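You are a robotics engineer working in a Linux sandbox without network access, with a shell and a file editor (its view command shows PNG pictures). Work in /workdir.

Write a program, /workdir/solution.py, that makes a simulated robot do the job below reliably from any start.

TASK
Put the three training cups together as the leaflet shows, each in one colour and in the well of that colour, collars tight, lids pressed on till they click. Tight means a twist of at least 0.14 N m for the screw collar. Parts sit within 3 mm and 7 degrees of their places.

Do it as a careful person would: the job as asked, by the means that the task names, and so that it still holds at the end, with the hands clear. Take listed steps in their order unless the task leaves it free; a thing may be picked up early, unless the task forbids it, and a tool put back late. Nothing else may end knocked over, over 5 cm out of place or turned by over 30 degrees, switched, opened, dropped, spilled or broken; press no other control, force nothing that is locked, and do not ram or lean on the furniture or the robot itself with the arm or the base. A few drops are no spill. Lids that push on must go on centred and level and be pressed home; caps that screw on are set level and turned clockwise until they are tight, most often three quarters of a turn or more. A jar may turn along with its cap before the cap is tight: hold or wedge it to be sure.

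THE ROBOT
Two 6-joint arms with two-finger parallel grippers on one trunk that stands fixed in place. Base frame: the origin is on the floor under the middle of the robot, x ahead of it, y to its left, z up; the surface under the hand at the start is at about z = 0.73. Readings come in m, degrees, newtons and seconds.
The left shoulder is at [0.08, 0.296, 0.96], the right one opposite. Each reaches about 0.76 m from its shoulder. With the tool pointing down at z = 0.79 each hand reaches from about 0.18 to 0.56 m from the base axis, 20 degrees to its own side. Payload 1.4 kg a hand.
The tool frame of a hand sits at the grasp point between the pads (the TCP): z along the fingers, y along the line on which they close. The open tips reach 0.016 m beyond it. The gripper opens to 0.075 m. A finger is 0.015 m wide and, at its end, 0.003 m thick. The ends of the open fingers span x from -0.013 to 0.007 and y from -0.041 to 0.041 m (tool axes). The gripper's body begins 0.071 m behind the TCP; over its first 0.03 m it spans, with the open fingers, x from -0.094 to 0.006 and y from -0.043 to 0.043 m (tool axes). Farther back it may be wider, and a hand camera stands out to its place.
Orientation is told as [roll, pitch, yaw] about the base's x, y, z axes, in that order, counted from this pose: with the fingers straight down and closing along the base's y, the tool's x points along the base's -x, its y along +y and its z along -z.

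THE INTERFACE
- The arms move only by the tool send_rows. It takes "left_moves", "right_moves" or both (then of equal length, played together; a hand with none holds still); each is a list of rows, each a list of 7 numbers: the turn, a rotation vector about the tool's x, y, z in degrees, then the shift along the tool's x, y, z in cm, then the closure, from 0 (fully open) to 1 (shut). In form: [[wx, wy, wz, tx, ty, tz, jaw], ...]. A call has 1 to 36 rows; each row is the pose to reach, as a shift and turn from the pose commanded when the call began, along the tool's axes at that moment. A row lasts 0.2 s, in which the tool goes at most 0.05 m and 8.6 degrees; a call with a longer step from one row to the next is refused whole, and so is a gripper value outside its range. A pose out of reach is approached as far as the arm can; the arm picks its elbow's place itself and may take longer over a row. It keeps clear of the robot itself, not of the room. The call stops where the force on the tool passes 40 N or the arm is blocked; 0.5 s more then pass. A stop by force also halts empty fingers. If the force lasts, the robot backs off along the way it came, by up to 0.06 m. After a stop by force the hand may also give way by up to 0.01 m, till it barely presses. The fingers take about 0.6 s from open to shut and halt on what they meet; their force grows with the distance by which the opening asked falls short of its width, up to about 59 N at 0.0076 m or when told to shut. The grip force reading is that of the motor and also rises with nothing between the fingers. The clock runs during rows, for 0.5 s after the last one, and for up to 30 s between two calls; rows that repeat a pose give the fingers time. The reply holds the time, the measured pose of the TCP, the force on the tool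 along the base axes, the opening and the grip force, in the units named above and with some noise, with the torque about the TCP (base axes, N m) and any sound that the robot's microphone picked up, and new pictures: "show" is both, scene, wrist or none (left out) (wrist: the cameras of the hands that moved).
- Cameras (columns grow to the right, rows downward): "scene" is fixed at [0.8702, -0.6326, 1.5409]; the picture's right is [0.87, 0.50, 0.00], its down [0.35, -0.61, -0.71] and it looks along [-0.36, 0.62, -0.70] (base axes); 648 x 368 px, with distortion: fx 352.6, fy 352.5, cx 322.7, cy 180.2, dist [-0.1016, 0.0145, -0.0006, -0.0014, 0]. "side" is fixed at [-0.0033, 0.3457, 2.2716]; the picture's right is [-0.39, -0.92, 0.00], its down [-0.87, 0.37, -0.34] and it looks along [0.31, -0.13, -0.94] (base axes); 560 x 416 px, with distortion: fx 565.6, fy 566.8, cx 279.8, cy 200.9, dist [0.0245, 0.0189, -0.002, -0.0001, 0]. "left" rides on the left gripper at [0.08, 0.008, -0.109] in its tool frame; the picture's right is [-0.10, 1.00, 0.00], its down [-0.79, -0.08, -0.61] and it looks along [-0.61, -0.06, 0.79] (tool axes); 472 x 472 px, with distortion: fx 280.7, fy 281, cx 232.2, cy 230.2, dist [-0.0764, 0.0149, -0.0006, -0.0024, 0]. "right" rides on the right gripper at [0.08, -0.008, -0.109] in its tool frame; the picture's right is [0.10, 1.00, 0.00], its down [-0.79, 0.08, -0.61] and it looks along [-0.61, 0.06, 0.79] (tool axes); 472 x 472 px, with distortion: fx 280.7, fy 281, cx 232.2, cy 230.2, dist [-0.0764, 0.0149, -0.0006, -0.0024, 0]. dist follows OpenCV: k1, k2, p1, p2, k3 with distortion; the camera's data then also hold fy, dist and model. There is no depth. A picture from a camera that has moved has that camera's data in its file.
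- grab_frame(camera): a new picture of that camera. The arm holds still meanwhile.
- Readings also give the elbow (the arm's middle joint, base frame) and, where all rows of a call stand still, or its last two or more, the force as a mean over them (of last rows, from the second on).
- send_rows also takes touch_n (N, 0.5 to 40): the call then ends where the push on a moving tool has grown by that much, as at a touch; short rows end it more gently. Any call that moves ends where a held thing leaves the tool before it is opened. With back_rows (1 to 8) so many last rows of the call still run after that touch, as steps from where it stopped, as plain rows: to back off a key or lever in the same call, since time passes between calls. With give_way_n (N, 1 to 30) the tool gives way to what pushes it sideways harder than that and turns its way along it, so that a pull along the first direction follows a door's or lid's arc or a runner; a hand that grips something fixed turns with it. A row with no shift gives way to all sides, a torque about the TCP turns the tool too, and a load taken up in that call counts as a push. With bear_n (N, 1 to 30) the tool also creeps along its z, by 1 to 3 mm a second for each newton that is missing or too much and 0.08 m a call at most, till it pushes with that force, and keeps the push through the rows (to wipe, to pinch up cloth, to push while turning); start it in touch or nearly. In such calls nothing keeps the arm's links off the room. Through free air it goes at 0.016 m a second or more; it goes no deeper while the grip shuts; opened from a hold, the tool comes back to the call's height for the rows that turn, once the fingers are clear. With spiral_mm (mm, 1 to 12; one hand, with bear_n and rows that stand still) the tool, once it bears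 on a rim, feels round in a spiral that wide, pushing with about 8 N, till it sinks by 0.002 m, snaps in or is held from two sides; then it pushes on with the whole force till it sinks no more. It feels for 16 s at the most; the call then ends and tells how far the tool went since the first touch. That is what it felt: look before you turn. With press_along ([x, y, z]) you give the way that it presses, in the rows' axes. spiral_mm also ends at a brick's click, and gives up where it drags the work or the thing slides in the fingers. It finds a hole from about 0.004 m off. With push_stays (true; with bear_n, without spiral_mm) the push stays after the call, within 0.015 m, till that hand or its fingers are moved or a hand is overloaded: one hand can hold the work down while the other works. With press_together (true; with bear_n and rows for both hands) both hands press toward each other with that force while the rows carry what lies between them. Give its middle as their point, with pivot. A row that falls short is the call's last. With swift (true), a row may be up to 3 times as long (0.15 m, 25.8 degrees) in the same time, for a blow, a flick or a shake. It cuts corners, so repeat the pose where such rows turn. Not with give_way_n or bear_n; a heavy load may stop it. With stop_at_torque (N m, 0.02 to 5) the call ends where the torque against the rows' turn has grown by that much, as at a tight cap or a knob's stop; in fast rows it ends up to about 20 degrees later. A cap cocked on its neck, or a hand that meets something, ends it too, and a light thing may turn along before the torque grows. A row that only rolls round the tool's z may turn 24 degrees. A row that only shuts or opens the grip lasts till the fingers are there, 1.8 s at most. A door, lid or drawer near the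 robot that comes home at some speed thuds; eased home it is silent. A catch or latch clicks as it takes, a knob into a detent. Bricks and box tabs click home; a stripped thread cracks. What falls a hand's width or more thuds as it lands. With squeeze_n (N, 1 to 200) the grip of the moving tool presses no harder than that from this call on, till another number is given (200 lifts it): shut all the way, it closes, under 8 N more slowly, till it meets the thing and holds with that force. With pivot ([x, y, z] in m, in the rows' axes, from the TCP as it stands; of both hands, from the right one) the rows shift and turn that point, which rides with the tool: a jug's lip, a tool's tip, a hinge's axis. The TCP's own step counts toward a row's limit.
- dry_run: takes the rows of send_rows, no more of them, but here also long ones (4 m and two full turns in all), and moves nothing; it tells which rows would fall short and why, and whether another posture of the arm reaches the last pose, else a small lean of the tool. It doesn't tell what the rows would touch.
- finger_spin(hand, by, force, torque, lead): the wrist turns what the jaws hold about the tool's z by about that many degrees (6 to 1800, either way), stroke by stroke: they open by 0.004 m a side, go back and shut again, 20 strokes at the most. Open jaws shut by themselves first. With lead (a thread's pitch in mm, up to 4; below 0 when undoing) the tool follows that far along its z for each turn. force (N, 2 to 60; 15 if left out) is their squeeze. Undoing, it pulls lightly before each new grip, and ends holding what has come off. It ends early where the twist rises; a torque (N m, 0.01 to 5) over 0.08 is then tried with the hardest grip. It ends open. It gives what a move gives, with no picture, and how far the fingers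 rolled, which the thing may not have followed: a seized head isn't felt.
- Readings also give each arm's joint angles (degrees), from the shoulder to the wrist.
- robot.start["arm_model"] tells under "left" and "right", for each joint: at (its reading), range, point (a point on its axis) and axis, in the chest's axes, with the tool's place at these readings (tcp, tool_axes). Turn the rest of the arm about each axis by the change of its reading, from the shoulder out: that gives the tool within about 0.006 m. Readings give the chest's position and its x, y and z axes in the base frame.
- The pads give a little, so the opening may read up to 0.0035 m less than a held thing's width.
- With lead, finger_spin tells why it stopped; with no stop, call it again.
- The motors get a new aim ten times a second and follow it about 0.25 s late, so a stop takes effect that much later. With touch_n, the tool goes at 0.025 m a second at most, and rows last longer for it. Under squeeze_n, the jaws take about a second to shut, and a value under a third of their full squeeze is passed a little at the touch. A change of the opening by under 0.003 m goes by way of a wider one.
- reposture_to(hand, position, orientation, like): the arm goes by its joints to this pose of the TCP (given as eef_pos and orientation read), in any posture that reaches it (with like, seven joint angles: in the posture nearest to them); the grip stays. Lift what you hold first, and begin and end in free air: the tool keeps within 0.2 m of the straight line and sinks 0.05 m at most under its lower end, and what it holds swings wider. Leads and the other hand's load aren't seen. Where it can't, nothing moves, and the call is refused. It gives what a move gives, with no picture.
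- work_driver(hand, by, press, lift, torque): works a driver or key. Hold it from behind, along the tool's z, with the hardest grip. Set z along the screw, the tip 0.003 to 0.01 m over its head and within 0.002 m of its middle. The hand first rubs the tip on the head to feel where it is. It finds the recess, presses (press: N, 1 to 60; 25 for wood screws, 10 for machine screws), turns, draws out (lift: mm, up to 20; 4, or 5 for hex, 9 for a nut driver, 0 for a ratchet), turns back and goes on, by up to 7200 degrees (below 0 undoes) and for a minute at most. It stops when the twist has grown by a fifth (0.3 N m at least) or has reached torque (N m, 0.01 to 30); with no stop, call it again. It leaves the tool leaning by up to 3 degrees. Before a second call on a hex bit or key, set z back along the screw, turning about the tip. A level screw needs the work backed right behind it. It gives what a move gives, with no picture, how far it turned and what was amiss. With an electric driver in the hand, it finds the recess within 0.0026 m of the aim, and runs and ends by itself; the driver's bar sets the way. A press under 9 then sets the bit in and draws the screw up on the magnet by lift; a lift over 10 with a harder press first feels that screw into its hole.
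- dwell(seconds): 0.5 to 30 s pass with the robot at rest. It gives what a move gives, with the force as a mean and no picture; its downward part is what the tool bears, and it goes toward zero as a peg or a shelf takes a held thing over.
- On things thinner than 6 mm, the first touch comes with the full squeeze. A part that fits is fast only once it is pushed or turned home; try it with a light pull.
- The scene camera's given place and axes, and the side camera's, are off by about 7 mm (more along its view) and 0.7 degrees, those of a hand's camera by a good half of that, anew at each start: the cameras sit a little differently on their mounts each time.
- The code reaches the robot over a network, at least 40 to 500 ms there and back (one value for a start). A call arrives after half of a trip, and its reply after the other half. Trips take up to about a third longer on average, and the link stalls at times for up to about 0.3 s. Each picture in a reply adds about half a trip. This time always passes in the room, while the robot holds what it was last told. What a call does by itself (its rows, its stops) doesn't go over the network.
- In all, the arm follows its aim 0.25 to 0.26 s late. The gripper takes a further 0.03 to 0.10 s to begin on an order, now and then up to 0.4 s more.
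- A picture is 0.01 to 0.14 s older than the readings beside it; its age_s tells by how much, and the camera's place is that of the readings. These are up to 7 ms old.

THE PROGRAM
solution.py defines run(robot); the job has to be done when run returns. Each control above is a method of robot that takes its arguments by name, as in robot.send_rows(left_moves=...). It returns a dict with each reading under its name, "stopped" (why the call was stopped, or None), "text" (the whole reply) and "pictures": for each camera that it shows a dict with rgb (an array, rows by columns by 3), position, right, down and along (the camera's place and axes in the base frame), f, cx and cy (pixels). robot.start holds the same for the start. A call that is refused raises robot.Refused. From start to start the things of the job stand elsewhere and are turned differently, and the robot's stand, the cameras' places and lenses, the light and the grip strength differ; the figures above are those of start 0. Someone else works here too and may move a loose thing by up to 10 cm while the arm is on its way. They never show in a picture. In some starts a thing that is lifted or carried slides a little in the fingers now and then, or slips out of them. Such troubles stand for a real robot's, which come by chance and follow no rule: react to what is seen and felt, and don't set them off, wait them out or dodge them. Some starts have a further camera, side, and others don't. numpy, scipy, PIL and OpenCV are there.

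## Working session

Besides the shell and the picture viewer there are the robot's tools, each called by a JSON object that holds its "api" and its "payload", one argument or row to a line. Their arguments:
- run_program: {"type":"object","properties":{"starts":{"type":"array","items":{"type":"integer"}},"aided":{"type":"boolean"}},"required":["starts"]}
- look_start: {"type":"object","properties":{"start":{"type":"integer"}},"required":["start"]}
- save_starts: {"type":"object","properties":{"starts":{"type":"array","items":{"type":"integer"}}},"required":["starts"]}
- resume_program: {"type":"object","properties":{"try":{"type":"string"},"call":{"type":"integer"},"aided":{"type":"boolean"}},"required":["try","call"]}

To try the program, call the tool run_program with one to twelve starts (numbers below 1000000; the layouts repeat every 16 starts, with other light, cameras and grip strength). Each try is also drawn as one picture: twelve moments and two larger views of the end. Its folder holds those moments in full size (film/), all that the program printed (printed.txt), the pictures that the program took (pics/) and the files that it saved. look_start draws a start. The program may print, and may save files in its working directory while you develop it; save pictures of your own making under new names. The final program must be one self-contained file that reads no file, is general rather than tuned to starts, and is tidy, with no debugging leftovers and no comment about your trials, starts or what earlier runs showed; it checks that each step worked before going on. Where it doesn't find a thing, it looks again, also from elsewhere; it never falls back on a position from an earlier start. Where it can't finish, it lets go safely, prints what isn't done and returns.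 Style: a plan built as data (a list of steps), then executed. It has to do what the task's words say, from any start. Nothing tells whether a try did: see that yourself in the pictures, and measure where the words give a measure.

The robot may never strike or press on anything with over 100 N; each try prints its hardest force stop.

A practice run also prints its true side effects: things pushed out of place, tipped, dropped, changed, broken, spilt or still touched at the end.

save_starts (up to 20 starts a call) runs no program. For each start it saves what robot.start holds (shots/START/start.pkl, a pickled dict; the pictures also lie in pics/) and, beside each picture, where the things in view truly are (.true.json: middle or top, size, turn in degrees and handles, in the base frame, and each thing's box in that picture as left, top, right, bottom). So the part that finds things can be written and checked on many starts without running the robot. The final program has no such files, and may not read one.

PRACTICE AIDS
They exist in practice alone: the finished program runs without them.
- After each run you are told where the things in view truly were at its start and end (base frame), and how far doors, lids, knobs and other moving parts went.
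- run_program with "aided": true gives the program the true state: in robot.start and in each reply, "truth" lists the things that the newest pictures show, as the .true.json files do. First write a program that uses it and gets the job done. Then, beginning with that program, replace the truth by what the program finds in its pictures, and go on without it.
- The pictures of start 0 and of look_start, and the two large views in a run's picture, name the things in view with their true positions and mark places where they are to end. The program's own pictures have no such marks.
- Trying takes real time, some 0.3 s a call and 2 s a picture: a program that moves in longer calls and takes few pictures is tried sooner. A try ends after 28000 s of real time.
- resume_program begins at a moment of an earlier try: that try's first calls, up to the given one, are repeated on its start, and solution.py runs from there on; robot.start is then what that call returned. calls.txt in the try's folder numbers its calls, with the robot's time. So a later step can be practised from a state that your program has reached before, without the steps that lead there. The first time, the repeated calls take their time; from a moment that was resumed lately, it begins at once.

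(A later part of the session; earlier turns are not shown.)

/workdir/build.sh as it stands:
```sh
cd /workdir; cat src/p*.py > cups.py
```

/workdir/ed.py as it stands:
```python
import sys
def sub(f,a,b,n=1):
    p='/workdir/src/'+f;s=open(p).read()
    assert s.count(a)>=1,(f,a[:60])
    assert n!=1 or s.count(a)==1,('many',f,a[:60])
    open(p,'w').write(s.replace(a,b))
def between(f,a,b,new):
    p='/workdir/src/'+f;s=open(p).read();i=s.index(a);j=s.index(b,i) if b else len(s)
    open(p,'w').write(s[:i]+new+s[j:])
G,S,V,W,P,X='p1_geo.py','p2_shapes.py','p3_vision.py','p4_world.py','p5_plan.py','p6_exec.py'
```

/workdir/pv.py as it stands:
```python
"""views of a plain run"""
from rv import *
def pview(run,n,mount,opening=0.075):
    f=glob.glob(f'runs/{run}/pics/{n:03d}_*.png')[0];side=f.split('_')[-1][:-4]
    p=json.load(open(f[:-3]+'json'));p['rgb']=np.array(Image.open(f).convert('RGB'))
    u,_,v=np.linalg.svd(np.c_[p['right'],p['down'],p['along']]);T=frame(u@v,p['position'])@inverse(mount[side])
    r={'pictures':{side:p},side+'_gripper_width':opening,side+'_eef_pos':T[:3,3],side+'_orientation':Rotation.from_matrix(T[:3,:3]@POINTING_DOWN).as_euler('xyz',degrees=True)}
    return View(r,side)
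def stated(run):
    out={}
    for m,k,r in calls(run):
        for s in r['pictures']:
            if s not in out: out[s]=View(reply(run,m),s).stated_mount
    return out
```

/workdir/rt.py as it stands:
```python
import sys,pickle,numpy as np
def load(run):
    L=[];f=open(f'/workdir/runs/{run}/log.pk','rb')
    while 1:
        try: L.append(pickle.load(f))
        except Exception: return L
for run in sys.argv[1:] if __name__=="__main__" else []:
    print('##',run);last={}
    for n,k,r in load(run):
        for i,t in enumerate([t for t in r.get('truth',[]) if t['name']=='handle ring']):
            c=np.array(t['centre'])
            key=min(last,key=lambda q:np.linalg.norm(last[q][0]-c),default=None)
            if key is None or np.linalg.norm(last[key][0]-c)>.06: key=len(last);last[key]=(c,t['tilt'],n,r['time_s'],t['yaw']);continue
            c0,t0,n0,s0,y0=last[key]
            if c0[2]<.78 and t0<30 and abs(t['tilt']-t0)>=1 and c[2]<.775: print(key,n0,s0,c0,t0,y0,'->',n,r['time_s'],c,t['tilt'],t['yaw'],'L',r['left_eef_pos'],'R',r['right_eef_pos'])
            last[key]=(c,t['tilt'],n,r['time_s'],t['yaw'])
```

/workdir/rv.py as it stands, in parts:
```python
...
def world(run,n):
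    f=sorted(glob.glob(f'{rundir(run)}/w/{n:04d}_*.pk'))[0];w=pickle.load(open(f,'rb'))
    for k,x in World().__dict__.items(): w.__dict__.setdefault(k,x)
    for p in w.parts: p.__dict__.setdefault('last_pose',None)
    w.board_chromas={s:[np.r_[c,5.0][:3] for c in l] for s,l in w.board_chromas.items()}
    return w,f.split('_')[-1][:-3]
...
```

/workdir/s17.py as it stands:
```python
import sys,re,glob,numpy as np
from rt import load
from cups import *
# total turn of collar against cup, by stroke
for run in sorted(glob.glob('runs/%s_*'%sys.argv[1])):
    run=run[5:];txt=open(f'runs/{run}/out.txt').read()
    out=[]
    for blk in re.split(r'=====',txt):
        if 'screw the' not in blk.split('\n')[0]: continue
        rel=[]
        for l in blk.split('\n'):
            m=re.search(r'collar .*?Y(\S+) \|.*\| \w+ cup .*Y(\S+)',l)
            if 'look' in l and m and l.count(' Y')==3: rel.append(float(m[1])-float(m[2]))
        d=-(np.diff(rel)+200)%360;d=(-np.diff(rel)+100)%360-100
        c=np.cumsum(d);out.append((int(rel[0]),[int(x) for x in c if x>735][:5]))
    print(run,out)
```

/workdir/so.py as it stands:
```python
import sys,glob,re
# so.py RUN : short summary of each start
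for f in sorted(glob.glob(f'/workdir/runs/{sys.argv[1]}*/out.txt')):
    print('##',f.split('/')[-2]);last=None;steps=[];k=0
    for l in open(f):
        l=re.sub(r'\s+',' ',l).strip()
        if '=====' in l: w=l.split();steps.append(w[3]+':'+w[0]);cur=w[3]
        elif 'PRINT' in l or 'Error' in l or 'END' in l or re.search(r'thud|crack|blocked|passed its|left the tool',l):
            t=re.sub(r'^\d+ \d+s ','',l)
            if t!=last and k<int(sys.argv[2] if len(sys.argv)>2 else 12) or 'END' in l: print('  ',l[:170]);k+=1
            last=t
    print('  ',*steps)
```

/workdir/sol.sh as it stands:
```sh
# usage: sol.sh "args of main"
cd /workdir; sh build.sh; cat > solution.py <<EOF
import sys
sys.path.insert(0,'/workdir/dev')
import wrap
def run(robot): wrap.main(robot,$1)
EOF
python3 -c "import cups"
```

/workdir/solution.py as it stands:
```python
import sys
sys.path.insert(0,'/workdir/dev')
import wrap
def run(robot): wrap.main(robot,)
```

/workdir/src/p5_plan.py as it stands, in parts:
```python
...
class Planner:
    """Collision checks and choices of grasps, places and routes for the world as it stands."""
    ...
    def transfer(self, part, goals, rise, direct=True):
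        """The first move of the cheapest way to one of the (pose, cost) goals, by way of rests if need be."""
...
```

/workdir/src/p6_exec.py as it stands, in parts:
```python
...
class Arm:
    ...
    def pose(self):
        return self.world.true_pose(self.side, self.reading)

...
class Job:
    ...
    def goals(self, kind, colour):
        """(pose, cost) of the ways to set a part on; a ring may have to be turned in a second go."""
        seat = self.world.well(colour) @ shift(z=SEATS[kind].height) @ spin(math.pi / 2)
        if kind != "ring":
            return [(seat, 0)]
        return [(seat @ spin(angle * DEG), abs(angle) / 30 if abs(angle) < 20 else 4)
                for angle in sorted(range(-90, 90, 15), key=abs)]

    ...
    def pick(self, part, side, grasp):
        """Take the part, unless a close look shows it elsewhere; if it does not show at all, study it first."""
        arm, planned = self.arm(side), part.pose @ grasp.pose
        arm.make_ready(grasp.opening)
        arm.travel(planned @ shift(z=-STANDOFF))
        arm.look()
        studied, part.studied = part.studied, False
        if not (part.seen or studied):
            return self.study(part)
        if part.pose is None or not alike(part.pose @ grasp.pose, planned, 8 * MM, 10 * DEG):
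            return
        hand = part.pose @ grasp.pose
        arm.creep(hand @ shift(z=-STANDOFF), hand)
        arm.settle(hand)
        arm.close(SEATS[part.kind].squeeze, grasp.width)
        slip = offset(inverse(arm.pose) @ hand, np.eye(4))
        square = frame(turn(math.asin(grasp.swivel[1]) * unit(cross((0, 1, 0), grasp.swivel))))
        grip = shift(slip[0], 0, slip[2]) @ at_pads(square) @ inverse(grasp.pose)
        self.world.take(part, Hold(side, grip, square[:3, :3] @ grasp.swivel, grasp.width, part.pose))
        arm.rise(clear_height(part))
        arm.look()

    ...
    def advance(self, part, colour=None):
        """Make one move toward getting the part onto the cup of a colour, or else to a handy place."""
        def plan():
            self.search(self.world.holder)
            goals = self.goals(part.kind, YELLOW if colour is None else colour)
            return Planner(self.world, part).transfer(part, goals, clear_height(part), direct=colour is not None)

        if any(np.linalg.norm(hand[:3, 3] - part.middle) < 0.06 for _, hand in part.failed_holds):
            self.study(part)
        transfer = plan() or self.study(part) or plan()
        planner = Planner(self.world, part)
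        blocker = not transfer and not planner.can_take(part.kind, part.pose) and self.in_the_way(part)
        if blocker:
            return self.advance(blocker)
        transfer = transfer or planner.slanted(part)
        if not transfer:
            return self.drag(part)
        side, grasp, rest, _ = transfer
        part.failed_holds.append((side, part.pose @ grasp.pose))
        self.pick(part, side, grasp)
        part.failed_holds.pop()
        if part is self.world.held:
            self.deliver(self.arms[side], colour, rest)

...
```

```bash
cd /workdir; export OMP_NUM_THREADS=1; python - <<'E'
from ed import *
sub(X,'''        part.failed_holds.append((side, part.pose @ grasp.pose))
        self.pick(part, side, grasp)
        part.failed_holds.pop()
''','''        hand = part.pose @ grasp.pose
        try:
            self.pick(part, side, grasp)
        except Trouble:
            part.failed_holds.append((side, hand))
            raise
''')
E
sh sol.sh ""; cat > s36.py <<'E'
from pv import *
w,h=world('034_start72',208)
for p in w.parts: p.failed_holds=[]
r=[p for p in w.parts if p.kind=='ring' and p.colour==1][0]
j=Job.__new__(Job);j.world=w
import time
for i in range(3):
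    t=time.time();tr=Planner(w,r).transfer(r,j.goals('ring',1),0.03)
    hand=r.pose@tr.grasp.pose;print(tr.side,np.round(hand[:3,3]*1000),round(tr.cost,1),tr.grasp.width,tr.rest is not None,round(time.time()-t,1))
    r.failed_holds.append((tr.side,hand))
w,h=world('034_start70',220)
for p in w.parts: p.failed_holds=[]
r=min([p for p in w.parts if p.kind=='spout'],key=lambda p:np.linalg.norm(p.middle-(.36,-.03,.75)))
j.world=w
for i in range(3):
    t=time.time();tr=Planner(w,r).transfer(r,j.goals('spout',0),0.03)
    hand=r.pose@tr.grasp.pose;print(tr.side,np.round(hand[:3,3]*1000),round(tr.cost,1),tr.grasp.width,tr.rest is not None,round(time.time()-t,1))
    r.failed_holds.append((tr.side,hand))
E
timeout 500 python s36.py
```

```text
left [ 319. -192.  773.] 27.8 0.004 True 9.5
left [ 321. -193.  774.] 28.0 0.004 True 8.5
right [ 323. -193.  775.] 28.1 0.004 True 8.4
left [356. -27. 770.] 0.0 0.0155 False 0.4
left [355. -29. 770.] 0.2 0.0155 False 0.4
left [358. -25. 770.] 0.2 0.0155 False 0.4
```

{"api": "run_program", "payload": {
  "starts": [76,77,78,79,80,81,82,83,84,85,86,87],
  "aided": true
}}

```text
start 76: the program ran to its end; ended at 2090 s after 795 calls; force stops 0; side effects: none; picture: runs/035_start76/film.png
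truly, at the start (base frame, m): training cup middle [0.58, 0.212, 0.79], turned 69.0 degrees; handle ring middle [0.645, -0.138, 0.77], turned -18.0 degrees; drinking spout middle [0.693, -0.01, 0.754], turned 151.0 degrees; training cup middle [0.337, 0.345, 0.779], turned -93.0 degrees; handle ring middle [0.6, 0.3, 0.77], turned -84.0 degrees; drinking spout middle [0.692, -0.335, 0.754], turned 132.0 degrees; training cup middle [0.509, 0.411, 0.79], turned 179.0 degrees; handle ring middle [0.676, 0.141, 0.764], turned -17.0 degrees; drinking spout middle [0.338, -0.161, 0.749], turned -60.0 degrees; screw collar middle [0.553, -0.425, 0.742], turned 109.0 degrees; cup lid middle [0.548, -0.261, 0.758], turned 86.0 degrees; screw collar middle [0.532, -0.174, 0.753], turned 167.0 degrees; cup lid middle [0.372, 0.051, 0.753], turned 93.0 degrees; screw collar middle [0.429, -0.204, 0.753], turned 24.0 degrees; cup lid middle [0.42, -0.426, 0.747], turned -16.0 degrees; cup holder middle [0.455, 0.04, 0.754], turned -90.0 degrees
truly, at the end (base frame, m): training cup middle [0.453, 0.135, 0.797], turned 59.0 degrees; handle ring middle [0.454, 0.134, 0.802], turned -92.0 degrees; drinking spout middle [0.454, 0.135, 0.859], turned -168.0 degrees; training cup middle [0.455, 0.04, 0.797], turned -97.0 degrees; handle ring middle [0.455, 0.04, 0.802], turned -90.0 degrees; drinking spout middle [0.454, -0.056, 0.859], turned 161.0 degrees; training cup middle [0.454, -0.056, 0.797], turned 123.0 degrees; handle ring middle [0.454, -0.056, 0.802], turned -90.0 degrees; drinking spout middle [0.455, 0.04, 0.859], turned -24.0 degrees; screw collar middle [0.453, 0.135, 0.845], turned 166.0 degrees; cup lid middle [0.453, 0.135, 0.869], turned 127.0 degrees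; screw collar middle [0.455, 0.04, 0.845], turned 158.0 degrees; cup lid middle [0.455, 0.04, 0.869], turned 78.0 degrees; screw collar middle [0.454, -0.056, 0.845], turned -9.0 degrees; cup lid middle [0.454, -0.056, 0.869], turned 78.0 degrees; checked tea towel middle [0.274, 0.631, 0.748]

start 77: the program ran to its end; ended at 1914 s after 714 calls; force stops 0; side effects: none; picture: runs/035_start77/film.png
truly, at the start (base frame, m): training cup middle [0.475, 0.284, 0.79], turned 135.0 degrees; handle ring middle [0.599, -0.143, 0.77], turned -14.0 degrees; drinking spout middle [0.56, -0.329, 0.76], turned -151.0 degrees; training cup middle [0.351, 0.389, 0.779], turned -2.0 degrees; handle ring middle [0.604, 0.288, 0.77], turned -100.0 degrees; drinking spout middle [0.445, -0.207, 0.76], turned 176.0 degrees; training cup middle [0.498, 0.436, 0.79], turned -29.0 degrees; handle ring middle [0.574, 0.068, 0.756], turned -71.0 degrees; drinking spout middle [0.34, -0.158, 0.749], turned -8.0 degrees; screw collar middle [0.515, -0.253, 0.753], turned 180.0 degrees; cup lid middle [0.608, -0.411, 0.753], turned 32.0 degrees; screw collar middle [0.362, -0.335, 0.742], turned 82.0 degrees; cup lid middle [0.698, -0.132, 0.753], turned -107.0 degrees; screw collar middle [0.681, -0.308, 0.752], turned -82.0 degrees; cup lid middle [0.492, -0.347, 0.758], turned -174.0 degrees; cup holder middle [0.455, 0.04, 0.754], turned -90.0 degrees
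truly, at the end (base frame, m): training cup middle [0.455, 0.134, 0.797], turned 118.0 degrees; handle ring middle [0.456, 0.134, 0.802], turned -92.0 degrees; drinking spout middle [0.455, -0.055, 0.859], turned -135.0 degrees; training cup middle [0.454, 0.04, 0.797], turned -55.0 degrees; handle ring middle [0.455, 0.04, 0.802], turned -89.0 degrees; drinking spout middle [0.454, 0.04, 0.859], turned -159.0 degrees; training cup middle [0.456, -0.055, 0.797], turned -104.0 degrees; handle ring middle [0.456, -0.055, 0.802], turned -90.0 degrees; screw collar middle [0.455, 0.134, 0.845], turned 166.0 degrees; cup lid middle [0.455, 0.134, 0.869], turned 135.0 degrees; screw collar middle [0.454, 0.04, 0.845], turned 86.0 degrees; cup lid middle [0.454, 0.04, 0.869], turned -70.0 degrees; screw collar middle [0.456, -0.055, 0.845], turned -107.0 degrees; cup lid middle [0.456, -0.055, 0.869], turned -140.0 degrees; checked tea towel middle [0.274, 0.63, 0.748]; linen basket middle [0.365, 0.635, 0.76], turned -90.0 degrees

start 78: the program ran to its end; ended at 2247 s after 833 calls; force stops 0; side effects: none; picture: runs/035_start78/film.png
truly, at the start (base frame, m): training cup middle [0.492, 0.347, 0.79], turned -69.0 degrees; handle ring middle [0.701, -0.019, 0.764], turned -39.0 degrees; drinking spout middle [0.509, -0.325, 0.76], turned -2.0 degrees; training cup middle [0.406, 0.264, 0.779], turned -27.0 degrees; handle ring middle [0.642, 0.391, 0.77], turned 98.0 degrees; drinking spout middle [0.452, -0.196, 0.76], turned -99.0 degrees; training cup middle [0.376, 0.425, 0.756], turned 93.0 degrees; handle ring middle [0.723, 0.222, 0.764], turned 18.0 degrees; drinking spout middle [0.724, -0.304, 0.76], turned 138.0 degrees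; screw collar middle [0.732, -0.124, 0.751], turned -158.0 degrees; cup lid middle [0.434, -0.363, 0.747], turned 53.0 degrees; screw collar middle [0.415, -0.27, 0.742], turned 122.0 degrees; cup lid middle [0.403, 0.04, 0.747], turned 82.0 degrees; screw collar middle [0.633, -0.14, 0.753], turned -120.0 degrees; cup lid middle [0.614, -0.351, 0.755], turned -85.0 degrees; cup holder middle [0.505, 0.09, 0.754], turned -90.0 degrees
truly, at the end (base frame, m): training cup middle [0.505, 0.184, 0.797], turned -69.0 degrees; handle ring middle [0.506, 0.183, 0.802], turned 90.0 degrees; training cup middle [0.504, 0.089, 0.797], turned 161.0 degrees; handle ring middle [0.505, 0.088, 0.802], turned 91.0 degrees; drinking spout middle [0.505, 0.089, 0.859], turned 136.0 degrees; training cup middle [0.504, -0.006, 0.797], turned -46.0 degrees; handle ring middle [0.504, -0.007, 0.802], turned 90.0 degrees; drinking spout middle [0.503, -0.006, 0.859], turned 175.0 degrees; screw collar middle [0.505, 0.184, 0.845], turned -165.0 degrees; cup lid middle [0.505, 0.184, 0.869], turned 86.0 degrees; screw collar middle [0.504, 0.089, 0.845], turned -32.0 degrees; cup lid middle [0.504, 0.089, 0.869], turned 63.0 degrees; screw collar middle [0.504, -0.006, 0.845], turned -147.0 degrees; cup lid middle [0.504, -0.006, 0.869], turned -16.0 degrees; checked tea towel middle [0.324, 0.68, 0.748]; linen basket middle [0.415, 0.685, 0.76], turned -90.0 degrees

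start 79: the program ran to its end; ended at 1865 s after 673 calls; force stops 0; side effects: none; picture: runs/035_start79/film.png
truly, at the start (base frame, m): training cup middle [0.407, 0.455, 0.779], turned 17.0 degrees; handle ring middle [0.645, -0.075, 0.77], turned 72.0 degrees; drinking spout middle [0.399, -0.089, 0.749], turned 96.0 degrees; training cup middle [0.404, 0.127, 0.779], turned 146.0 degrees; handle ring middle [0.618, 0.371, 0.77], turned -154.0 degrees; drinking spout middle [0.513, -0.174, 0.76], turned -6.0 degrees; training cup middle [0.509, 0.408, 0.79], turned -125.0 degrees; handle ring middle [0.65, 0.09, 0.771], turned -90.0 degrees; drinking spout middle [0.453, -0.154, 0.76], turned 4.0 degrees; screw collar middle [0.393, 0.031, 0.742], turned 125.0 degrees; cup lid middle [0.455, -0.359, 0.753], turned -26.0 degrees; screw collar middle [0.585, -0.239, 0.753], turned 150.0 degrees; cup lid middle [0.546, -0.379, 0.747], turned 118.0 degrees; screw collar middle [0.734, -0.287, 0.751], turned -142.0 degrees; cup lid middle [0.709, -0.193, 0.758], turned -35.0 degrees; cup holder middle [0.505, 0.09, 0.754], turned -90.0 degrees
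truly, at the end (base frame, m): training cup middle [0.504, 0.185, 0.797], turned -20.0 degrees; handle ring middle [0.504, 0.185, 0.802], turned -90.0 degrees; drinking spout middle [0.504, 0.184, 0.859], turned 136.0 degrees; training cup middle [0.504, 0.09, 0.797], turned 168.0 degrees; handle ring middle [0.504, 0.09, 0.802], turned -89.0 degrees; drinking spout middle [0.504, -0.004, 0.859], turned 28.0 degrees; training cup middle [0.504, -0.004, 0.797], turned -157.0 degrees; handle ring middle [0.504, -0.004, 0.802], turned -91.0 degrees; drinking spout middle [0.504, 0.089, 0.859], turned 32.0 degrees; screw collar middle [0.504, 0.185, 0.845], turned 114.0 degrees; cup lid middle [0.504, 0.185, 0.869], turned 47.0 degrees; screw collar middle [0.504, 0.09, 0.845], turned 161.0 degrees; cup lid middle [0.504, 0.09, 0.869], turned -173.0 degrees; screw collar middle [0.504, -0.004, 0.845], turned -100.0 degrees; cup lid middle [0.504, -0.004, 0.869], turned -5.0 degrees; checked tea towel middle [0.324, 0.68, 0.748]

start 80: the program ran to its end; ended at 1861 s after 660 calls; force stops 0; side effects: none; picture: runs/035_start80/film.png
truly, at the start (base frame, m): training cup middle [0.405, 0.454, 0.79], turned -77.0 degrees; handle ring middle [0.656, -0.068, 0.764], turned -144.0 degrees; drinking spout middle [0.367, -0.252, 0.749], turned 122.0 degrees; training cup middle [0.343, 0.296, 0.779], turned 71.0 degrees; handle ring middle [0.578, 0.271, 0.77], turned -17.0 degrees; drinking spout middle [0.346, -0.11, 0.749], turned -109.0 degrees; training cup middle [0.532, 0.405, 0.79], turned 134.0 degrees; handle ring middle [0.342, 0.166, 0.759], turned -153.0 degrees; drinking spout middle [0.379, -0.382, 0.754], turned -5.0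 degrees; screw collar middle [0.688, -0.251, 0.75], turned -44.0 degrees; cup lid middle [0.595, -0.383, 0.758], turned 44.0 degrees; screw collar middle [0.685, -0.344, 0.751], turned -126.0 degrees; cup lid middle [0.558, -0.097, 0.758], turned 89.0 degrees; screw collar middle [0.484, -0.358, 0.753], turned 65.0 degrees; cup lid middle [0.515, -0.182, 0.758], turned -132.0 degrees; cup holder middle [0.455, 0.04, 0.754], turned -90.0 degrees
truly, at the end (base frame, m): training cup middle [0.454, 0.135, 0.797], turned -116.0 degrees; handle ring middle [0.454, 0.134, 0.802], turned 90.0 degrees; drinking spout middle [0.455, 0.04, 0.859], turned 159.0 degrees; training cup middle [0.455, 0.04, 0.797], turned 44.0 degrees; handle ring middle [0.455, 0.04, 0.802], turned -90.0 degrees; drinking spout middle [0.454, 0.135, 0.859], turned -49.0 degrees; training cup middle [0.455, -0.056, 0.797], turned 89.0 degrees; handle ring middle [0.455, -0.055, 0.802], turned -90.0 degrees; drinking spout middle [0.455, -0.055, 0.859], turned 44.0 degrees; screw collar middle [0.454, 0.135, 0.845], turned -24.0 degrees; cup lid middle [0.454, 0.135, 0.869], turned 103.0 degrees; screw collar middle [0.455, 0.04, 0.845], turned -138.0 degrees; cup lid middle [0.455, 0.04, 0.869], turned 123.0 degrees; screw collar middle [0.455, -0.056, 0.845], turned 42.0 degrees; cup lid middle [0.455, -0.056, 0.869], turned -116.0 degrees; checked tea towel middle [0.274, 0.63, 0.748]

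start 81: the program ran to its end; ended at 1858 s after 668 calls; force stops 0; side effects: none; picture: runs/035_start81/film.png
truly, at the start (base frame, m): training cup middle [0.493, 0.282, 0.79], turned -143.0 degrees; handle ring middle [0.59, 0.176, 0.77], turned -114.0 degrees; drinking spout middle [0.343, -0.125, 0.749], turned 169.0 degrees; training cup middle [0.318, 0.346, 0.756], turned -90.0 degrees; handle ring middle [0.6, 0.08, 0.771], turned -90.0 degrees; drinking spout middle [0.656, -0.147, 0.76], turned 121.0 degrees; training cup middle [0.593, 0.275, 0.79], turned -137.0 degrees; handle ring middle [0.651, -0.036, 0.77], turned -19.0 degrees; drinking spout middle [0.48, -0.203, 0.76], turned -140.0 degrees; screw collar middle [0.515, -0.43, 0.753], turned 9.0 degrees; cup lid middle [0.63, -0.226, 0.758], turned -67.0 degrees; screw collar middle [0.612, -0.47, 0.742], turned -19.0 degrees; cup lid middle [0.425, -0.461, 0.753], turned -90.0 degrees; screw collar middle [0.432, -0.31, 0.753], turned -117.0 degrees; cup lid middle [0.35, -0.297, 0.747], turned 108.0 degrees; cup holder middle [0.455, -0.01, 0.754], turned -90.0 degrees
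truly, at the end (base frame, m): training cup middle [0.456, 0.084, 0.797], turned -169.0 degrees; handle ring middle [0.455, 0.084, 0.802], turned -91.0 degrees; training cup middle [0.454, -0.011, 0.797], turned -176.0 degrees; handle ring middle [0.455, -0.011, 0.802], turned -90.0 degrees; drinking spout middle [0.455, -0.011, 0.859], turned 121.0 degrees; training cup middle [0.454, -0.106, 0.797], turned 168.0 degrees; handle ring middle [0.455, -0.106, 0.802], turned -90.0 degrees; screw collar middle [0.456, 0.084, 0.845], turned 23.0 degrees; cup lid middle [0.456, 0.084, 0.869], turned -32.0 degrees; screw collar middle [0.454, -0.011, 0.845], turned 21.0 degrees; cup lid middle [0.454, -0.011, 0.869], turned 5.0 degrees; screw collar middle [0.454, -0.106, 0.845], turned -146.0 degrees; cup lid middle [0.454, -0.106, 0.869], turned 129.0 degrees; checked tea towel middle [0.274, 0.58, 0.748]; linen basket middle [0.365, 0.585, 0.76], turned -90.0 degrees; green napkin middle [0.456, 0.584, 0.745]

start 82: the program ran to its end; ended at 1715 s after 621 calls; force stops 0; side effects: none; picture: runs/035_start82/film.png
truly, at the start (base frame, m): training cup middle [0.541, 0.331, 0.79], turned -64.0 degrees; handle ring middle [0.683, -0.17, 0.764], turned 74.0 degrees; drinking spout middle [0.474, -0.263, 0.76], turned 121.0 degrees; training cup middle [0.36, 0.141, 0.779], turned -175.0 degrees; handle ring middle [0.591, 0.216, 0.77], turned 104.0 degrees; drinking spout middle [0.464, -0.423, 0.749], turned -101.0 degrees; training cup middle [0.446, 0.459, 0.79], turned 115.0 degrees; handle ring middle [0.6, 0.04, 0.771], turned -90.0 degrees; drinking spout middle [0.664, -0.276, 0.76], turned -131.0 degrees; screw collar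 middle [0.357, -0.082, 0.742], turned 150.0 degrees; cup lid middle [0.696, -0.359, 0.753], turned -53.0 degrees; screw collar middle [0.382, -0.38, 0.749], turned -135.0 degrees; cup lid middle [0.35, -0.271, 0.747], turned -20.0 degrees; screw collar middle [0.556, -0.424, 0.742], turned 96.0 degrees; cup lid middle [0.552, -0.263, 0.758], turned 93.0 degrees; cup holder middle [0.455, 0.04, 0.754], turned -90.0 degrees
truly, at the end (base frame, m): training cup middle [0.454, 0.135, 0.797], turned -98.0 degrees; handle ring middle [0.454, 0.135, 0.802], turned 90.0 degrees; drinking spout middle [0.454, 0.135, 0.859], turned 161.0 degrees; training cup middle [0.455, 0.041, 0.797], turned 179.0 degrees; handle ring middle [0.455, 0.041, 0.802], turned 90.0 degrees; drinking spout middle [0.454, -0.056, 0.859], turned -53.0 degrees; training cup middle [0.455, -0.056, 0.797], turned 39.0 degrees; handle ring middle [0.456, -0.056, 0.802], turned -92.0 degrees; drinking spout middle [0.455, 0.041, 0.859], turned -89.0 degrees; screw collar middle [0.454, 0.135, 0.845], turned 140.0 degrees; cup lid middle [0.454, 0.135, 0.869], turned -6.0 degrees; screw collar middle [0.455, 0.041, 0.845], turned -148.0 degrees; cup lid middle [0.455, 0.041, 0.869], turned 20.0 degrees; screw collar middle [0.455, -0.056, 0.845], turned 121.0 degrees; cup lid middle [0.455, -0.056, 0.869], turned 122.0 degrees; checked tea towel middle [0.274, 0.63, 0.748]

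start 83: the program ran to its end; ended at 2518 s after 1087 calls; force stops 0; side effects: none; picture: runs/035_start83/film.png
truly, at the start (base frame, m): training cup middle [0.319, 0.412, 0.756], turned -86.0 degrees; handle ring middle [0.6, -0.1, 0.771], turned -90.0 degrees; drinking spout middle [0.371, -0.313, 0.749], turned 56.0 degrees; training cup middle [0.336, 0.209, 0.756], turned 97.0 degrees; handle ring middle [0.612, 0.164, 0.77], turned -105.0 degrees; drinking spout middle [0.375, -0.105, 0.751], turned -171.0 degrees; training cup middle [0.58, 0.329, 0.79], turned 133.0 degrees; handle ring middle [0.6, -0.01, 0.771], turned -90.0 degrees; drinking spout middle [0.344, -0.227, 0.749], turned -63.0 degrees; screw collar middle [0.52, -0.206, 0.753], turned 57.0 degrees; cup lid middle [0.637, -0.4, 0.758], turned -147.0 degrees; screw collar middle [0.551, -0.382, 0.753], turned 91.0 degrees; cup lid middle [0.523, -0.476, 0.747], turned 43.0 degrees; screw collar middle [0.695, -0.194, 0.749], turned -173.0 degrees; cup lid middle [0.631, -0.305, 0.758], turned -142.0 degrees; cup holder middle [0.455, -0.01, 0.754], turned -90.0 degrees
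truly, at the end (base frame, m): training cup middle [0.218, 0.406, 0.756], turned 113.0 degrees; handle ring middle [0.6, -0.1, 0.771], turned -90.0 degrees; drinking spout middle [0.371, -0.313, 0.749], turned 56.0 degrees; training cup middle [0.454, -0.01, 0.797], turned -96.0 degrees; handle ring middle [0.454, -0.011, 0.802], turned -90.0 degrees; training cup middle [0.454, -0.105, 0.797], turned 85.0 degrees; handle ring middle [0.454, -0.106, 0.802], turned -90.0 degrees; drinking spout middle [0.454, -0.106, 0.859], turned -51.0 degrees; screw collar middle [0.52, -0.206, 0.753], turned 57.0 degrees; cup lid middle [0.637, -0.4, 0.758], turned -147.0 degrees; screw collar middle [0.454, -0.01, 0.845], turned 79.0 degrees; cup lid middle [0.454, -0.01, 0.869], turned 125.0 degrees; screw collar middle [0.454, -0.105, 0.845], turned 144.0 degrees; cup lid middle [0.454, -0.105, 0.869], turned -110.0 degrees; checked tea towel middle [0.274, 0.581, 0.748]; linen basket middle [0.365, 0.585, 0.76], turned -90.0 degrees

start 84: the program ran to its end; ended at 1618 s after 633 calls; force stops 0; side effects: none; picture: runs/035_start84/film.png
truly, at the start (base frame, m): training cup middle [0.598, 0.347, 0.79], turned -174.0 degrees; handle ring middle [0.6, -0.05, 0.771], turned -90.0 degrees; drinking spout middle [0.588, -0.404, 0.755], turned -8.0 degrees; training cup middle [0.509, 0.408, 0.79], turned -79.0 degrees; handle ring middle [0.59, 0.193, 0.77], turned -70.0 degrees; drinking spout middle [0.591, -0.289, 0.76], turned 77.0 degrees; training cup middle [0.34, 0.232, 0.779], turned 58.0 degrees; handle ring middle [0.677, 0.068, 0.748], turned -108.0 degrees; drinking spout middle [0.66, -0.364, 0.76], turned 160.0 degrees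; screw collar middle [0.503, -0.425, 0.742], turned 33.0 degrees; cup lid middle [0.365, -0.213, 0.747], turned 38.0 degrees; screw collar middle [0.53, -0.184, 0.753], turned -88.0 degrees; cup lid middle [0.474, -0.339, 0.758], turned -55.0 degrees; screw collar middle [0.348, -0.034, 0.742], turned 150.0 degrees; cup lid middle [0.653, -0.141, 0.758], turned 41.0 degrees; cup holder middle [0.455, 0.04, 0.754], turned -90.0 degrees
truly, at the end (base frame, m): training cup middle [0.455, 0.135, 0.797], turned 148.0 degrees; handle ring middle [0.456, 0.135, 0.802], turned -91.0 degrees; drinking spout middle [0.456, -0.055, 0.859], turned 44.0 degrees; training cup middle [0.454, 0.04, 0.797], turned -129.0 degrees; handle ring middle [0.454, 0.039, 0.802], turned -92.0 degrees; drinking spout middle [0.454, 0.135, 0.859], turned 122.0 degrees; training cup middle [0.455, -0.055, 0.797], turned 34.0 degrees; handle ring middle [0.456, -0.055, 0.802], turned -91.0 degrees; drinking spout middle [0.454, 0.04, 0.859], turned -153.0 degrees; screw collar middle [0.455, 0.135, 0.845], turned 99.0 degrees; cup lid middle [0.455, 0.135, 0.869], turned 58.0 degrees; screw collar middle [0.454, 0.04, 0.845], turned -108.0 degrees; cup lid middle [0.454, 0.04, 0.869], turned -2.0 degrees; screw collar middle [0.455, -0.055, 0.845], turned 114.0 degrees; cup lid middle [0.455, -0.055, 0.869], turned 62.0 degrees; checked tea towel middle [0.274, 0.631, 0.748]

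start 85: the program ran to its end; ended at 1561 s after 623 calls; force stops 0; side effects: none; picture: runs/035_start85/film.png
truly, at the start (base frame, m): training cup middle [0.329, 0.191, 0.756], turned 91.0 degrees; handle ring middle [0.484, -0.343, 0.77], turned 121.0 degrees; drinking spout middle [0.352, -0.027, 0.749], turned -104.0 degrees; training cup middle [0.594, 0.114, 0.79], turned 150.0 degrees; handle ring middle [0.6, 0.03, 0.771], turned -90.0 degrees; drinking spout middle [0.343, -0.429, 0.749], turned -4.0 degrees; training cup middle [0.519, 0.265, 0.79], turned -90.0 degrees; handle ring middle [0.6, -0.06, 0.771], turned -90.0 degrees; drinking spout middle [0.616, -0.341, 0.76], turned -52.0 degrees; screw collar middle [0.352, -0.325, 0.742], turned -99.0 degrees; cup lid middle [0.416, -0.506, 0.754], turned 6.0 degrees; screw collar middle [0.335, -0.156, 0.742], turned -170.0 degrees; cup lid middle [0.684, -0.264, 0.756], turned -123.0 degrees; screw collar middle [0.52, -0.524, 0.742], turned 66.0 degrees; cup lid middle [0.608, -0.521, 0.747], turned 177.0 degrees; cup holder middle [0.455, -0.06, 0.754], turned -90.0 degrees
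truly, at the end (base frame, m): training cup middle [0.455, 0.034, 0.797], turned -138.0 degrees; handle ring middle [0.455, 0.034, 0.802], turned 90.0 degrees; drinking spout middle [0.455, 0.033, 0.859], turned -93.0 degrees; training cup middle [0.455, -0.061, 0.797], turned 133.0 degrees; handle ring middle [0.455, -0.061, 0.802], turned -90.0 degrees; drinking spout middle [0.455, -0.156, 0.859], turned 44.0 degrees; training cup middle [0.454, -0.156, 0.797], turned -133.0 degrees; handle ring middle [0.454, -0.157, 0.802], turned -90.0 degrees; drinking spout middle [0.455, -0.061, 0.859], turned -15.0 degrees; screw collar middle [0.455, 0.034, 0.845], turned -108.0 degrees; cup lid middle [0.455, 0.034, 0.869], turned 117.0 degrees; screw collar middle [0.455, -0.061, 0.845], turned 142.0 degrees; cup lid middle [0.455, -0.061, 0.869], turned -95.0 degrees; screw collar middle [0.454, -0.156, 0.845], turned 85.0 degrees; cup lid middle [0.454, -0.156, 0.869], turned -114.0 degrees; checked tea towel middle [0.274, 0.53, 0.748]

start 86: the program ran to its end; ended at 1691 s after 639 calls; force stops 0; side effects: none; picture: runs/035_start86/film.png
truly, at the start (base frame, m): training cup middle [0.347, 0.139, 0.779], turned -91.0 degrees; handle ring middle [0.363, -0.242, 0.759], turned 6.0 degrees; drinking spout middle [0.362, -0.028, 0.749], turned 1.0 degrees; training cup middle [0.549, 0.29, 0.79], turned -3.0 degrees; handle ring middle [0.653, 0.091, 0.764], turned -39.0 degrees; drinking spout middle [0.695, -0.151, 0.751], turned -147.0 degrees; training cup middle [0.526, 0.196, 0.79], turned -127.0 degrees; handle ring middle [0.6, -0.06, 0.771], turned -90.0 degrees; drinking spout middle [0.594, -0.509, 0.754], turned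 -76.0 degrees; screw collar middle [0.356, -0.431, 0.742], turned 110.0 degrees; cup lid middle [0.661, -0.261, 0.758], turned 115.0 degrees; screw collar middle [0.687, -0.393, 0.75], turned 134.0 degrees; cup lid middle [0.605, -0.344, 0.758], turned -88.0 degrees; screw collar middle [0.546, -0.248, 0.753], turned -177.0 degrees; cup lid middle [0.509, -0.515, 0.747], turned 150.0 degrees; cup holder middle [0.455, -0.06, 0.754], turned -90.0 degrees
truly, at the end (base frame, m): training cup middle [0.455, 0.036, 0.797], turned -102.0 degrees; handle ring middle [0.454, 0.035, 0.802], turned 89.0 degrees; drinking spout middle [0.455, 0.036, 0.859], turned 7.0 degrees; training cup middle [0.455, -0.061, 0.797], turned -54.0 degrees; handle ring middle [0.456, -0.061, 0.802], turned -92.0 degrees; drinking spout middle [0.454, -0.061, 0.859], turned -151.0 degrees; training cup middle [0.454, -0.155, 0.797], turned -165.0 degrees; handle ring middle [0.453, -0.154, 0.802], turned -89.0 degrees; drinking spout middle [0.455, -0.155, 0.859], turned -8.0 degrees; screw collar middle [0.455, 0.036, 0.845], turned 129.0 degrees; cup lid middle [0.455, 0.036, 0.869], turned 156.0 degrees; screw collar middle [0.455, -0.061, 0.845], turned 118.0 degrees; cup lid middle [0.455, -0.061, 0.869], turned -49.0 degrees; screw collar middle [0.454, -0.155, 0.845], turned 145.0 degrees; cup lid middle [0.454, -0.155, 0.869], turned -125.0 degrees; checked tea towel middle [0.274, 0.53, 0.748]

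start 87: the program ran to its end; ended at 1760 s after 703 calls; force stops 0; side effects: none; picture: runs/035_start87/film.png
truly, at the start (base frame, m): training cup middle [0.604, 0.308, 0.79], turned -16.0 degrees; handle ring middle [0.64, -0.108, 0.764], turned -90.0 degrees; drinking spout middle [0.346, -0.299, 0.749], turned -167.0 degrees; training cup middle [0.545, 0.226, 0.79], turned 86.0 degrees; handle ring middle [0.436, 0.287, 0.752], turned 64.0 degrees; drinking spout middle [0.358, -0.224, 0.749], turned -168.0 degrees; training cup middle [0.495, 0.465, 0.79], turned 74.0 degrees; handle ring middle [0.649, 0.071, 0.77], turned -168.0 degrees; drinking spout middle [0.527, -0.153, 0.76], turned -154.0 degrees; screw collar middle [0.355, -0.075, 0.742], turned -104.0 degrees; cup lid middle [0.607, -0.235, 0.758], turned -11.0 degrees; screw collar middle [0.502, -0.232, 0.753], turned -74.0 degrees; cup lid middle [0.696, -0.19, 0.753], turned 96.0 degrees; screw collar middle [0.456, -0.425, 0.742], turned 141.0 degrees; cup lid middle [0.696, -0.292, 0.753], turned 161.0 degrees; cup holder middle [0.455, 0.04, 0.754], turned -90.0 degrees
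truly, at the end (base frame, m): training cup middle [0.455, 0.135, 0.797], turned -27.0 degrees; handle ring middle [0.456, 0.135, 0.802], turned -90.0 degrees; drinking spout middle [0.456, -0.056, 0.859], turned -133.0 degrees; training cup middle [0.454, 0.041, 0.797], turned -58.0 degrees; handle ring middle [0.454, 0.041, 0.802], turned 91.0 degrees; drinking spout middle [0.454, 0.04, 0.859], turned 95.0 degrees; training cup middle [0.455, -0.055, 0.797], turned -15.0 degrees; handle ring middle [0.455, -0.055, 0.802], turned 90.0 degrees; drinking spout middle [0.455, 0.134, 0.859], turned -120.0 degrees; screw collar middle [0.455, 0.135, 0.845], turned -153.0 degrees; cup lid middle [0.455, 0.135, 0.869], turned 22.0 degrees; screw collar middle [0.454, 0.041, 0.845], turned 140.0 degrees; cup lid middle [0.454, 0.041, 0.869], turned 116.0 degrees; screw collar middle [0.455, -0.055, 0.845], turned -160.0 degrees; cup lid middle [0.455, -0.055, 0.869], turned -171.0 degrees; checked tea towel middle [0.274, 0.631, 0.748]
```

```bash
cd /workdir; export OMP_NUM_THREADS=1; python so.py 035 | cut -c1-200; python s17.py 035
```

```text
## 035_start76
   31 71s PRINT moving away pink ring
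   40 106s PRINT recover the left hand did not get the grip it meant to
   42 109s PRINT moving away pink ring
   59 150s PRINT put aside pink ring
   65 162s PRINT moving away pink ring
   81 201s PRINT put aside pink ring
   174 474s PRINT put aside teal ring
   238 648s PRINT put aside pink ring
   795 2090s END real 2595 cpu 173
   0:0 1:31 2:87 3:105 4:127 5:149 6:200 7:219 8:306 9:331 10:347 11:365 12:389 13:475 14:494 15:580 16:606 17:695 18:714 19:724 20:742 21:753 22:773 23:784 24:788 25:790 26:794
## 035_start77
   24 52s PRINT moving away pink ring
   714 1914s END real 2409 cpu 165
   0:0 1:24 2:39 3:59 4:77 5:96 6:152 7:192 8:211 9:228 10:246 11:272 12:296 13:381 14:402 15:490 16:511 17:599 18:619 19:633 20:661 21:673 22:693 23:703 24:707 25:709 26:713
## 035_start78
   24 56s PRINT moving away teal ring
   38 99s PRINT moving away teal collar
   51 136s PRINT put aside teal collar
   65 184s !! stopped in row 11 (left hand): the held thing left the tool; the commanded pose is now the measured one
   65 184s PRINT stand the teal cup in its well: the teal cup slipped out of the fingers
   215 610s PRINT put the ring on the pink cup: the pink ring would not go on
   216 612s PRINT put aside pink ring
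   309 892s PRINT put a spout on the teal cup: the spout would not go on
   310 894s PRINT put aside spout
   833 2247s END real 2810 cpu 176
   0:0 1:24 2:57 3:89 4:107 5:131 6:153 7:188 8:270 9:333 10:357 11:378 12:397 13:480 14:503 15:588 16:607 17:728 18:753 19:763 20:781 21:791 22:814 23:824 24:828 25:830 26:832
## 035_start79
   24 55s PRINT moving away teal ring
   36 96s PRINT moving away pink collar
   550 1546s !! stopped in row 9 (left hand): the arm was blocked; the commanded pose is now the measured one
   673 1865s END real 2345 cpu 127
   0:0 1:24 2:55 3:74 4:95 5:117 6:137 7:175 8:193 9:210 10:228 11:246 12:265 13:348 14:367 15:451 16:471 17:571 18:591 19:601 20:623 21:634 22:654 23:665 24:668 25:670 26:672
## 035_start80
   24 57s PRINT moving away teal ring
   82 241s !! stopped in row 9 (left hand): the held thing left the tool; the commanded pose is now the measured one
   82 241s PRINT stand the pink cup in its well: the pink cup slipped out of the fingers
   660 1860s END real 2365 cpu 121
   0:0 1:24 2:37 3:55 4:73 5:108 6:128 7:146 8:163 9:180 10:200 11:218 12:248 13:331 14:352 15:433 16:453 17:555 18:574 19:587 20:606 21:619 22:639 23:649 24:653 25:655 26:659
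## 035_start81
   24 56s PRINT moving away pink ring
   32 93s !! stopped in row 24 (right hand): the held thing left the tool; the commanded pose is now the measured one
   32 93s PRINT recover the pink ring slipped out of the fingers
   668 1858s END real 2437 cpu 158
   0:0 1:24 2:34 3:55 4:91 5:114 6:134 7:152 8:173 9:190 10:207 11:254 12:274 13:357 14:379 15:469 16:487 17:571 18:589 19:600 20:619 21:629 22:647 23:657 24:661 25:663 26:667
## 035_start82
   574 1602s !! stopped in row 10 (right hand): the held thing left the tool; the commanded pose is now the measured one
   574 1602s PRINT set the lid on the pink cup: the pink lid slipped out of the fingers
   621 1715s END real 2185 cpu 101
   0:0 1:24 2:24 3:44 4:64 5:83 6:100 7:121 8:139 9:158 10:177 11:193 12:214 13:295 14:314 15:398 16:420 17:506 18:524 19:535 20:554 21:565 22:600 23:610 24:614 25:616 26:620
## 035_start83
   33 88s !! stopped in row 10 (left hand): the held thing left the tool; the commanded pose is now the measured one
   33 88s PRINT stand the teal cup in its well: the teal cup slipped out of the fingers
   114 264s PRINT stand the teal cup in its well: the teal cup is nowhere to be seen
   1087 2518s PRINT Not done: stand the teal cup in its well
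   1087 2518s PRINT Not done: put the ring on the teal cup
   1087 2518s PRINT Not done: put a spout on the teal cup
   1087 2518s PRINT Not done: set the collar on the teal cup
   1087 2518s PRINT Not done: screw the teal collar tight
   1087 2518s PRINT Not done: set the lid on the teal cup
   1087 2518s PRINT Not done: press the teal lid till it clicks
   1087 2518s PRINT Not done: check the teal cup
   1087 2518s END real 2635 cpu 170
   0:0 1:24 2:24 3:194 4:224 2:247 6:508 7:527 2:550 9:783 10:800 2:816 13:816 14:835 15:923 16:941 2:1025 19:1025 20:1042 21:1052 22:1071 2:1081 24:1081 25:1084 2:1086 26:1086
## 035_start84
   127 334s PRINT put aside pink ring
   633 1618s END real 2232 cpu 114
   0:0 1:24 2:24 3:42 4:60 5:78 6:96 7:115 8:171 9:188 10:204 11:220 12:238 13:322 14:343 15:426 16:450 17:535 18:552 19:562 20:581 21:592 22:612 23:622 24:626 25:628 26:632
## 035_start85
   623 1561s END real 2140 cpu 104
   0:0 1:24 2:24 3:47 4:67 5:88 6:117 7:136 8:155 9:173 10:191 11:208 12:226 13:311 14:336 15:423 16:442 17:528 18:545 19:557 20:576 21:586 22:605 23:615 24:618 25:620 26:622
## 035_start86
   24 53s PRINT moving away yellow ring
   639 1691s END real 2266 cpu 127
   0:0 1:24 2:40 3:59 4:80 5:104 6:122 7:144 8:162 9:180 10:197 11:215 12:233 13:318 14:337 15:424 16:442 17:528 18:545 19:556 20:575 21:585 22:621 23:631 24:634 25:636 26:638
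## 035_start87
   24 52s PRINT moving away pink ring
   37 89s PRINT put aside pink ring
   703 1760s END real 2389 cpu 128
   0:0 1:24 2:43 3:61 4:79 5:99 6:120 7:140 8:182 9:200 10:219 11:237 12:256 13:339 14:360 15:467 16:493 17:582 18:601 19:611 20:634 21:645 22:682 23:692 24:696 25:698 26:702
035_start76 [(-208, [764, 765, 765, 765]), (300, [763, 765, 765, 765]), (-87, [758, 765, 765, 765, 765])]
035_start77 [(-266, [763, 766, 766, 766]), (186, [764, 765, 765, 765]), (42, [763, 765, 765, 765, 765])]
035_start78 [(-51, [764, 766, 766, 766]), (213, [766, 766, 766, 766, 766]), (-57, [763, 764, 764, 764, 764])]
035_start79 [(180, [763, 766, 766, 766]), (-321, [765, 766, 766, 766]), (103, [764, 765, 766, 766])]
035_start80 [(137, [764, 765, 765, 765]), (-137, [764, 765, 765, 765]), (-1, [747, 766, 766, 766, 766])]
035_start81 [(238, [762, 766, 766, 766]), (242, [764, 766, 766, 766, 765]), (91, [763, 765, 765, 765, 765])]
035_start82 [(-78, [763, 765, 765, 764]), (-282, [763, 764, 764, 765]), (127, [763, 765, 765, 765, 765])]
035_start83 [(220, [764, 764, 764, 764, 765]), (-256, [762, 765, 765, 765, 765])]
035_start84 [(-4, [765, 766, 766, 765]), (66, [765, 765, 765, 766]), (125, [764, 765, 765, 765, 766])]
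035_start85 [(75, [764, 765, 765, 765]), (-306, [763, 765, 765, 765, 765]), (263, [764, 765, 765, 765, 765])]
035_start86 [(276, [764, 765, 765, 765]), (217, [763, 765, 765, 765, 765]), (-4, [764, 766, 766, 766, 765])]
035_start87 [(-80, [765, 766, 766, 766]), (-117, [764, 765, 766, 766, 765]), (-100, [762, 765, 765, 765, 765])]
```

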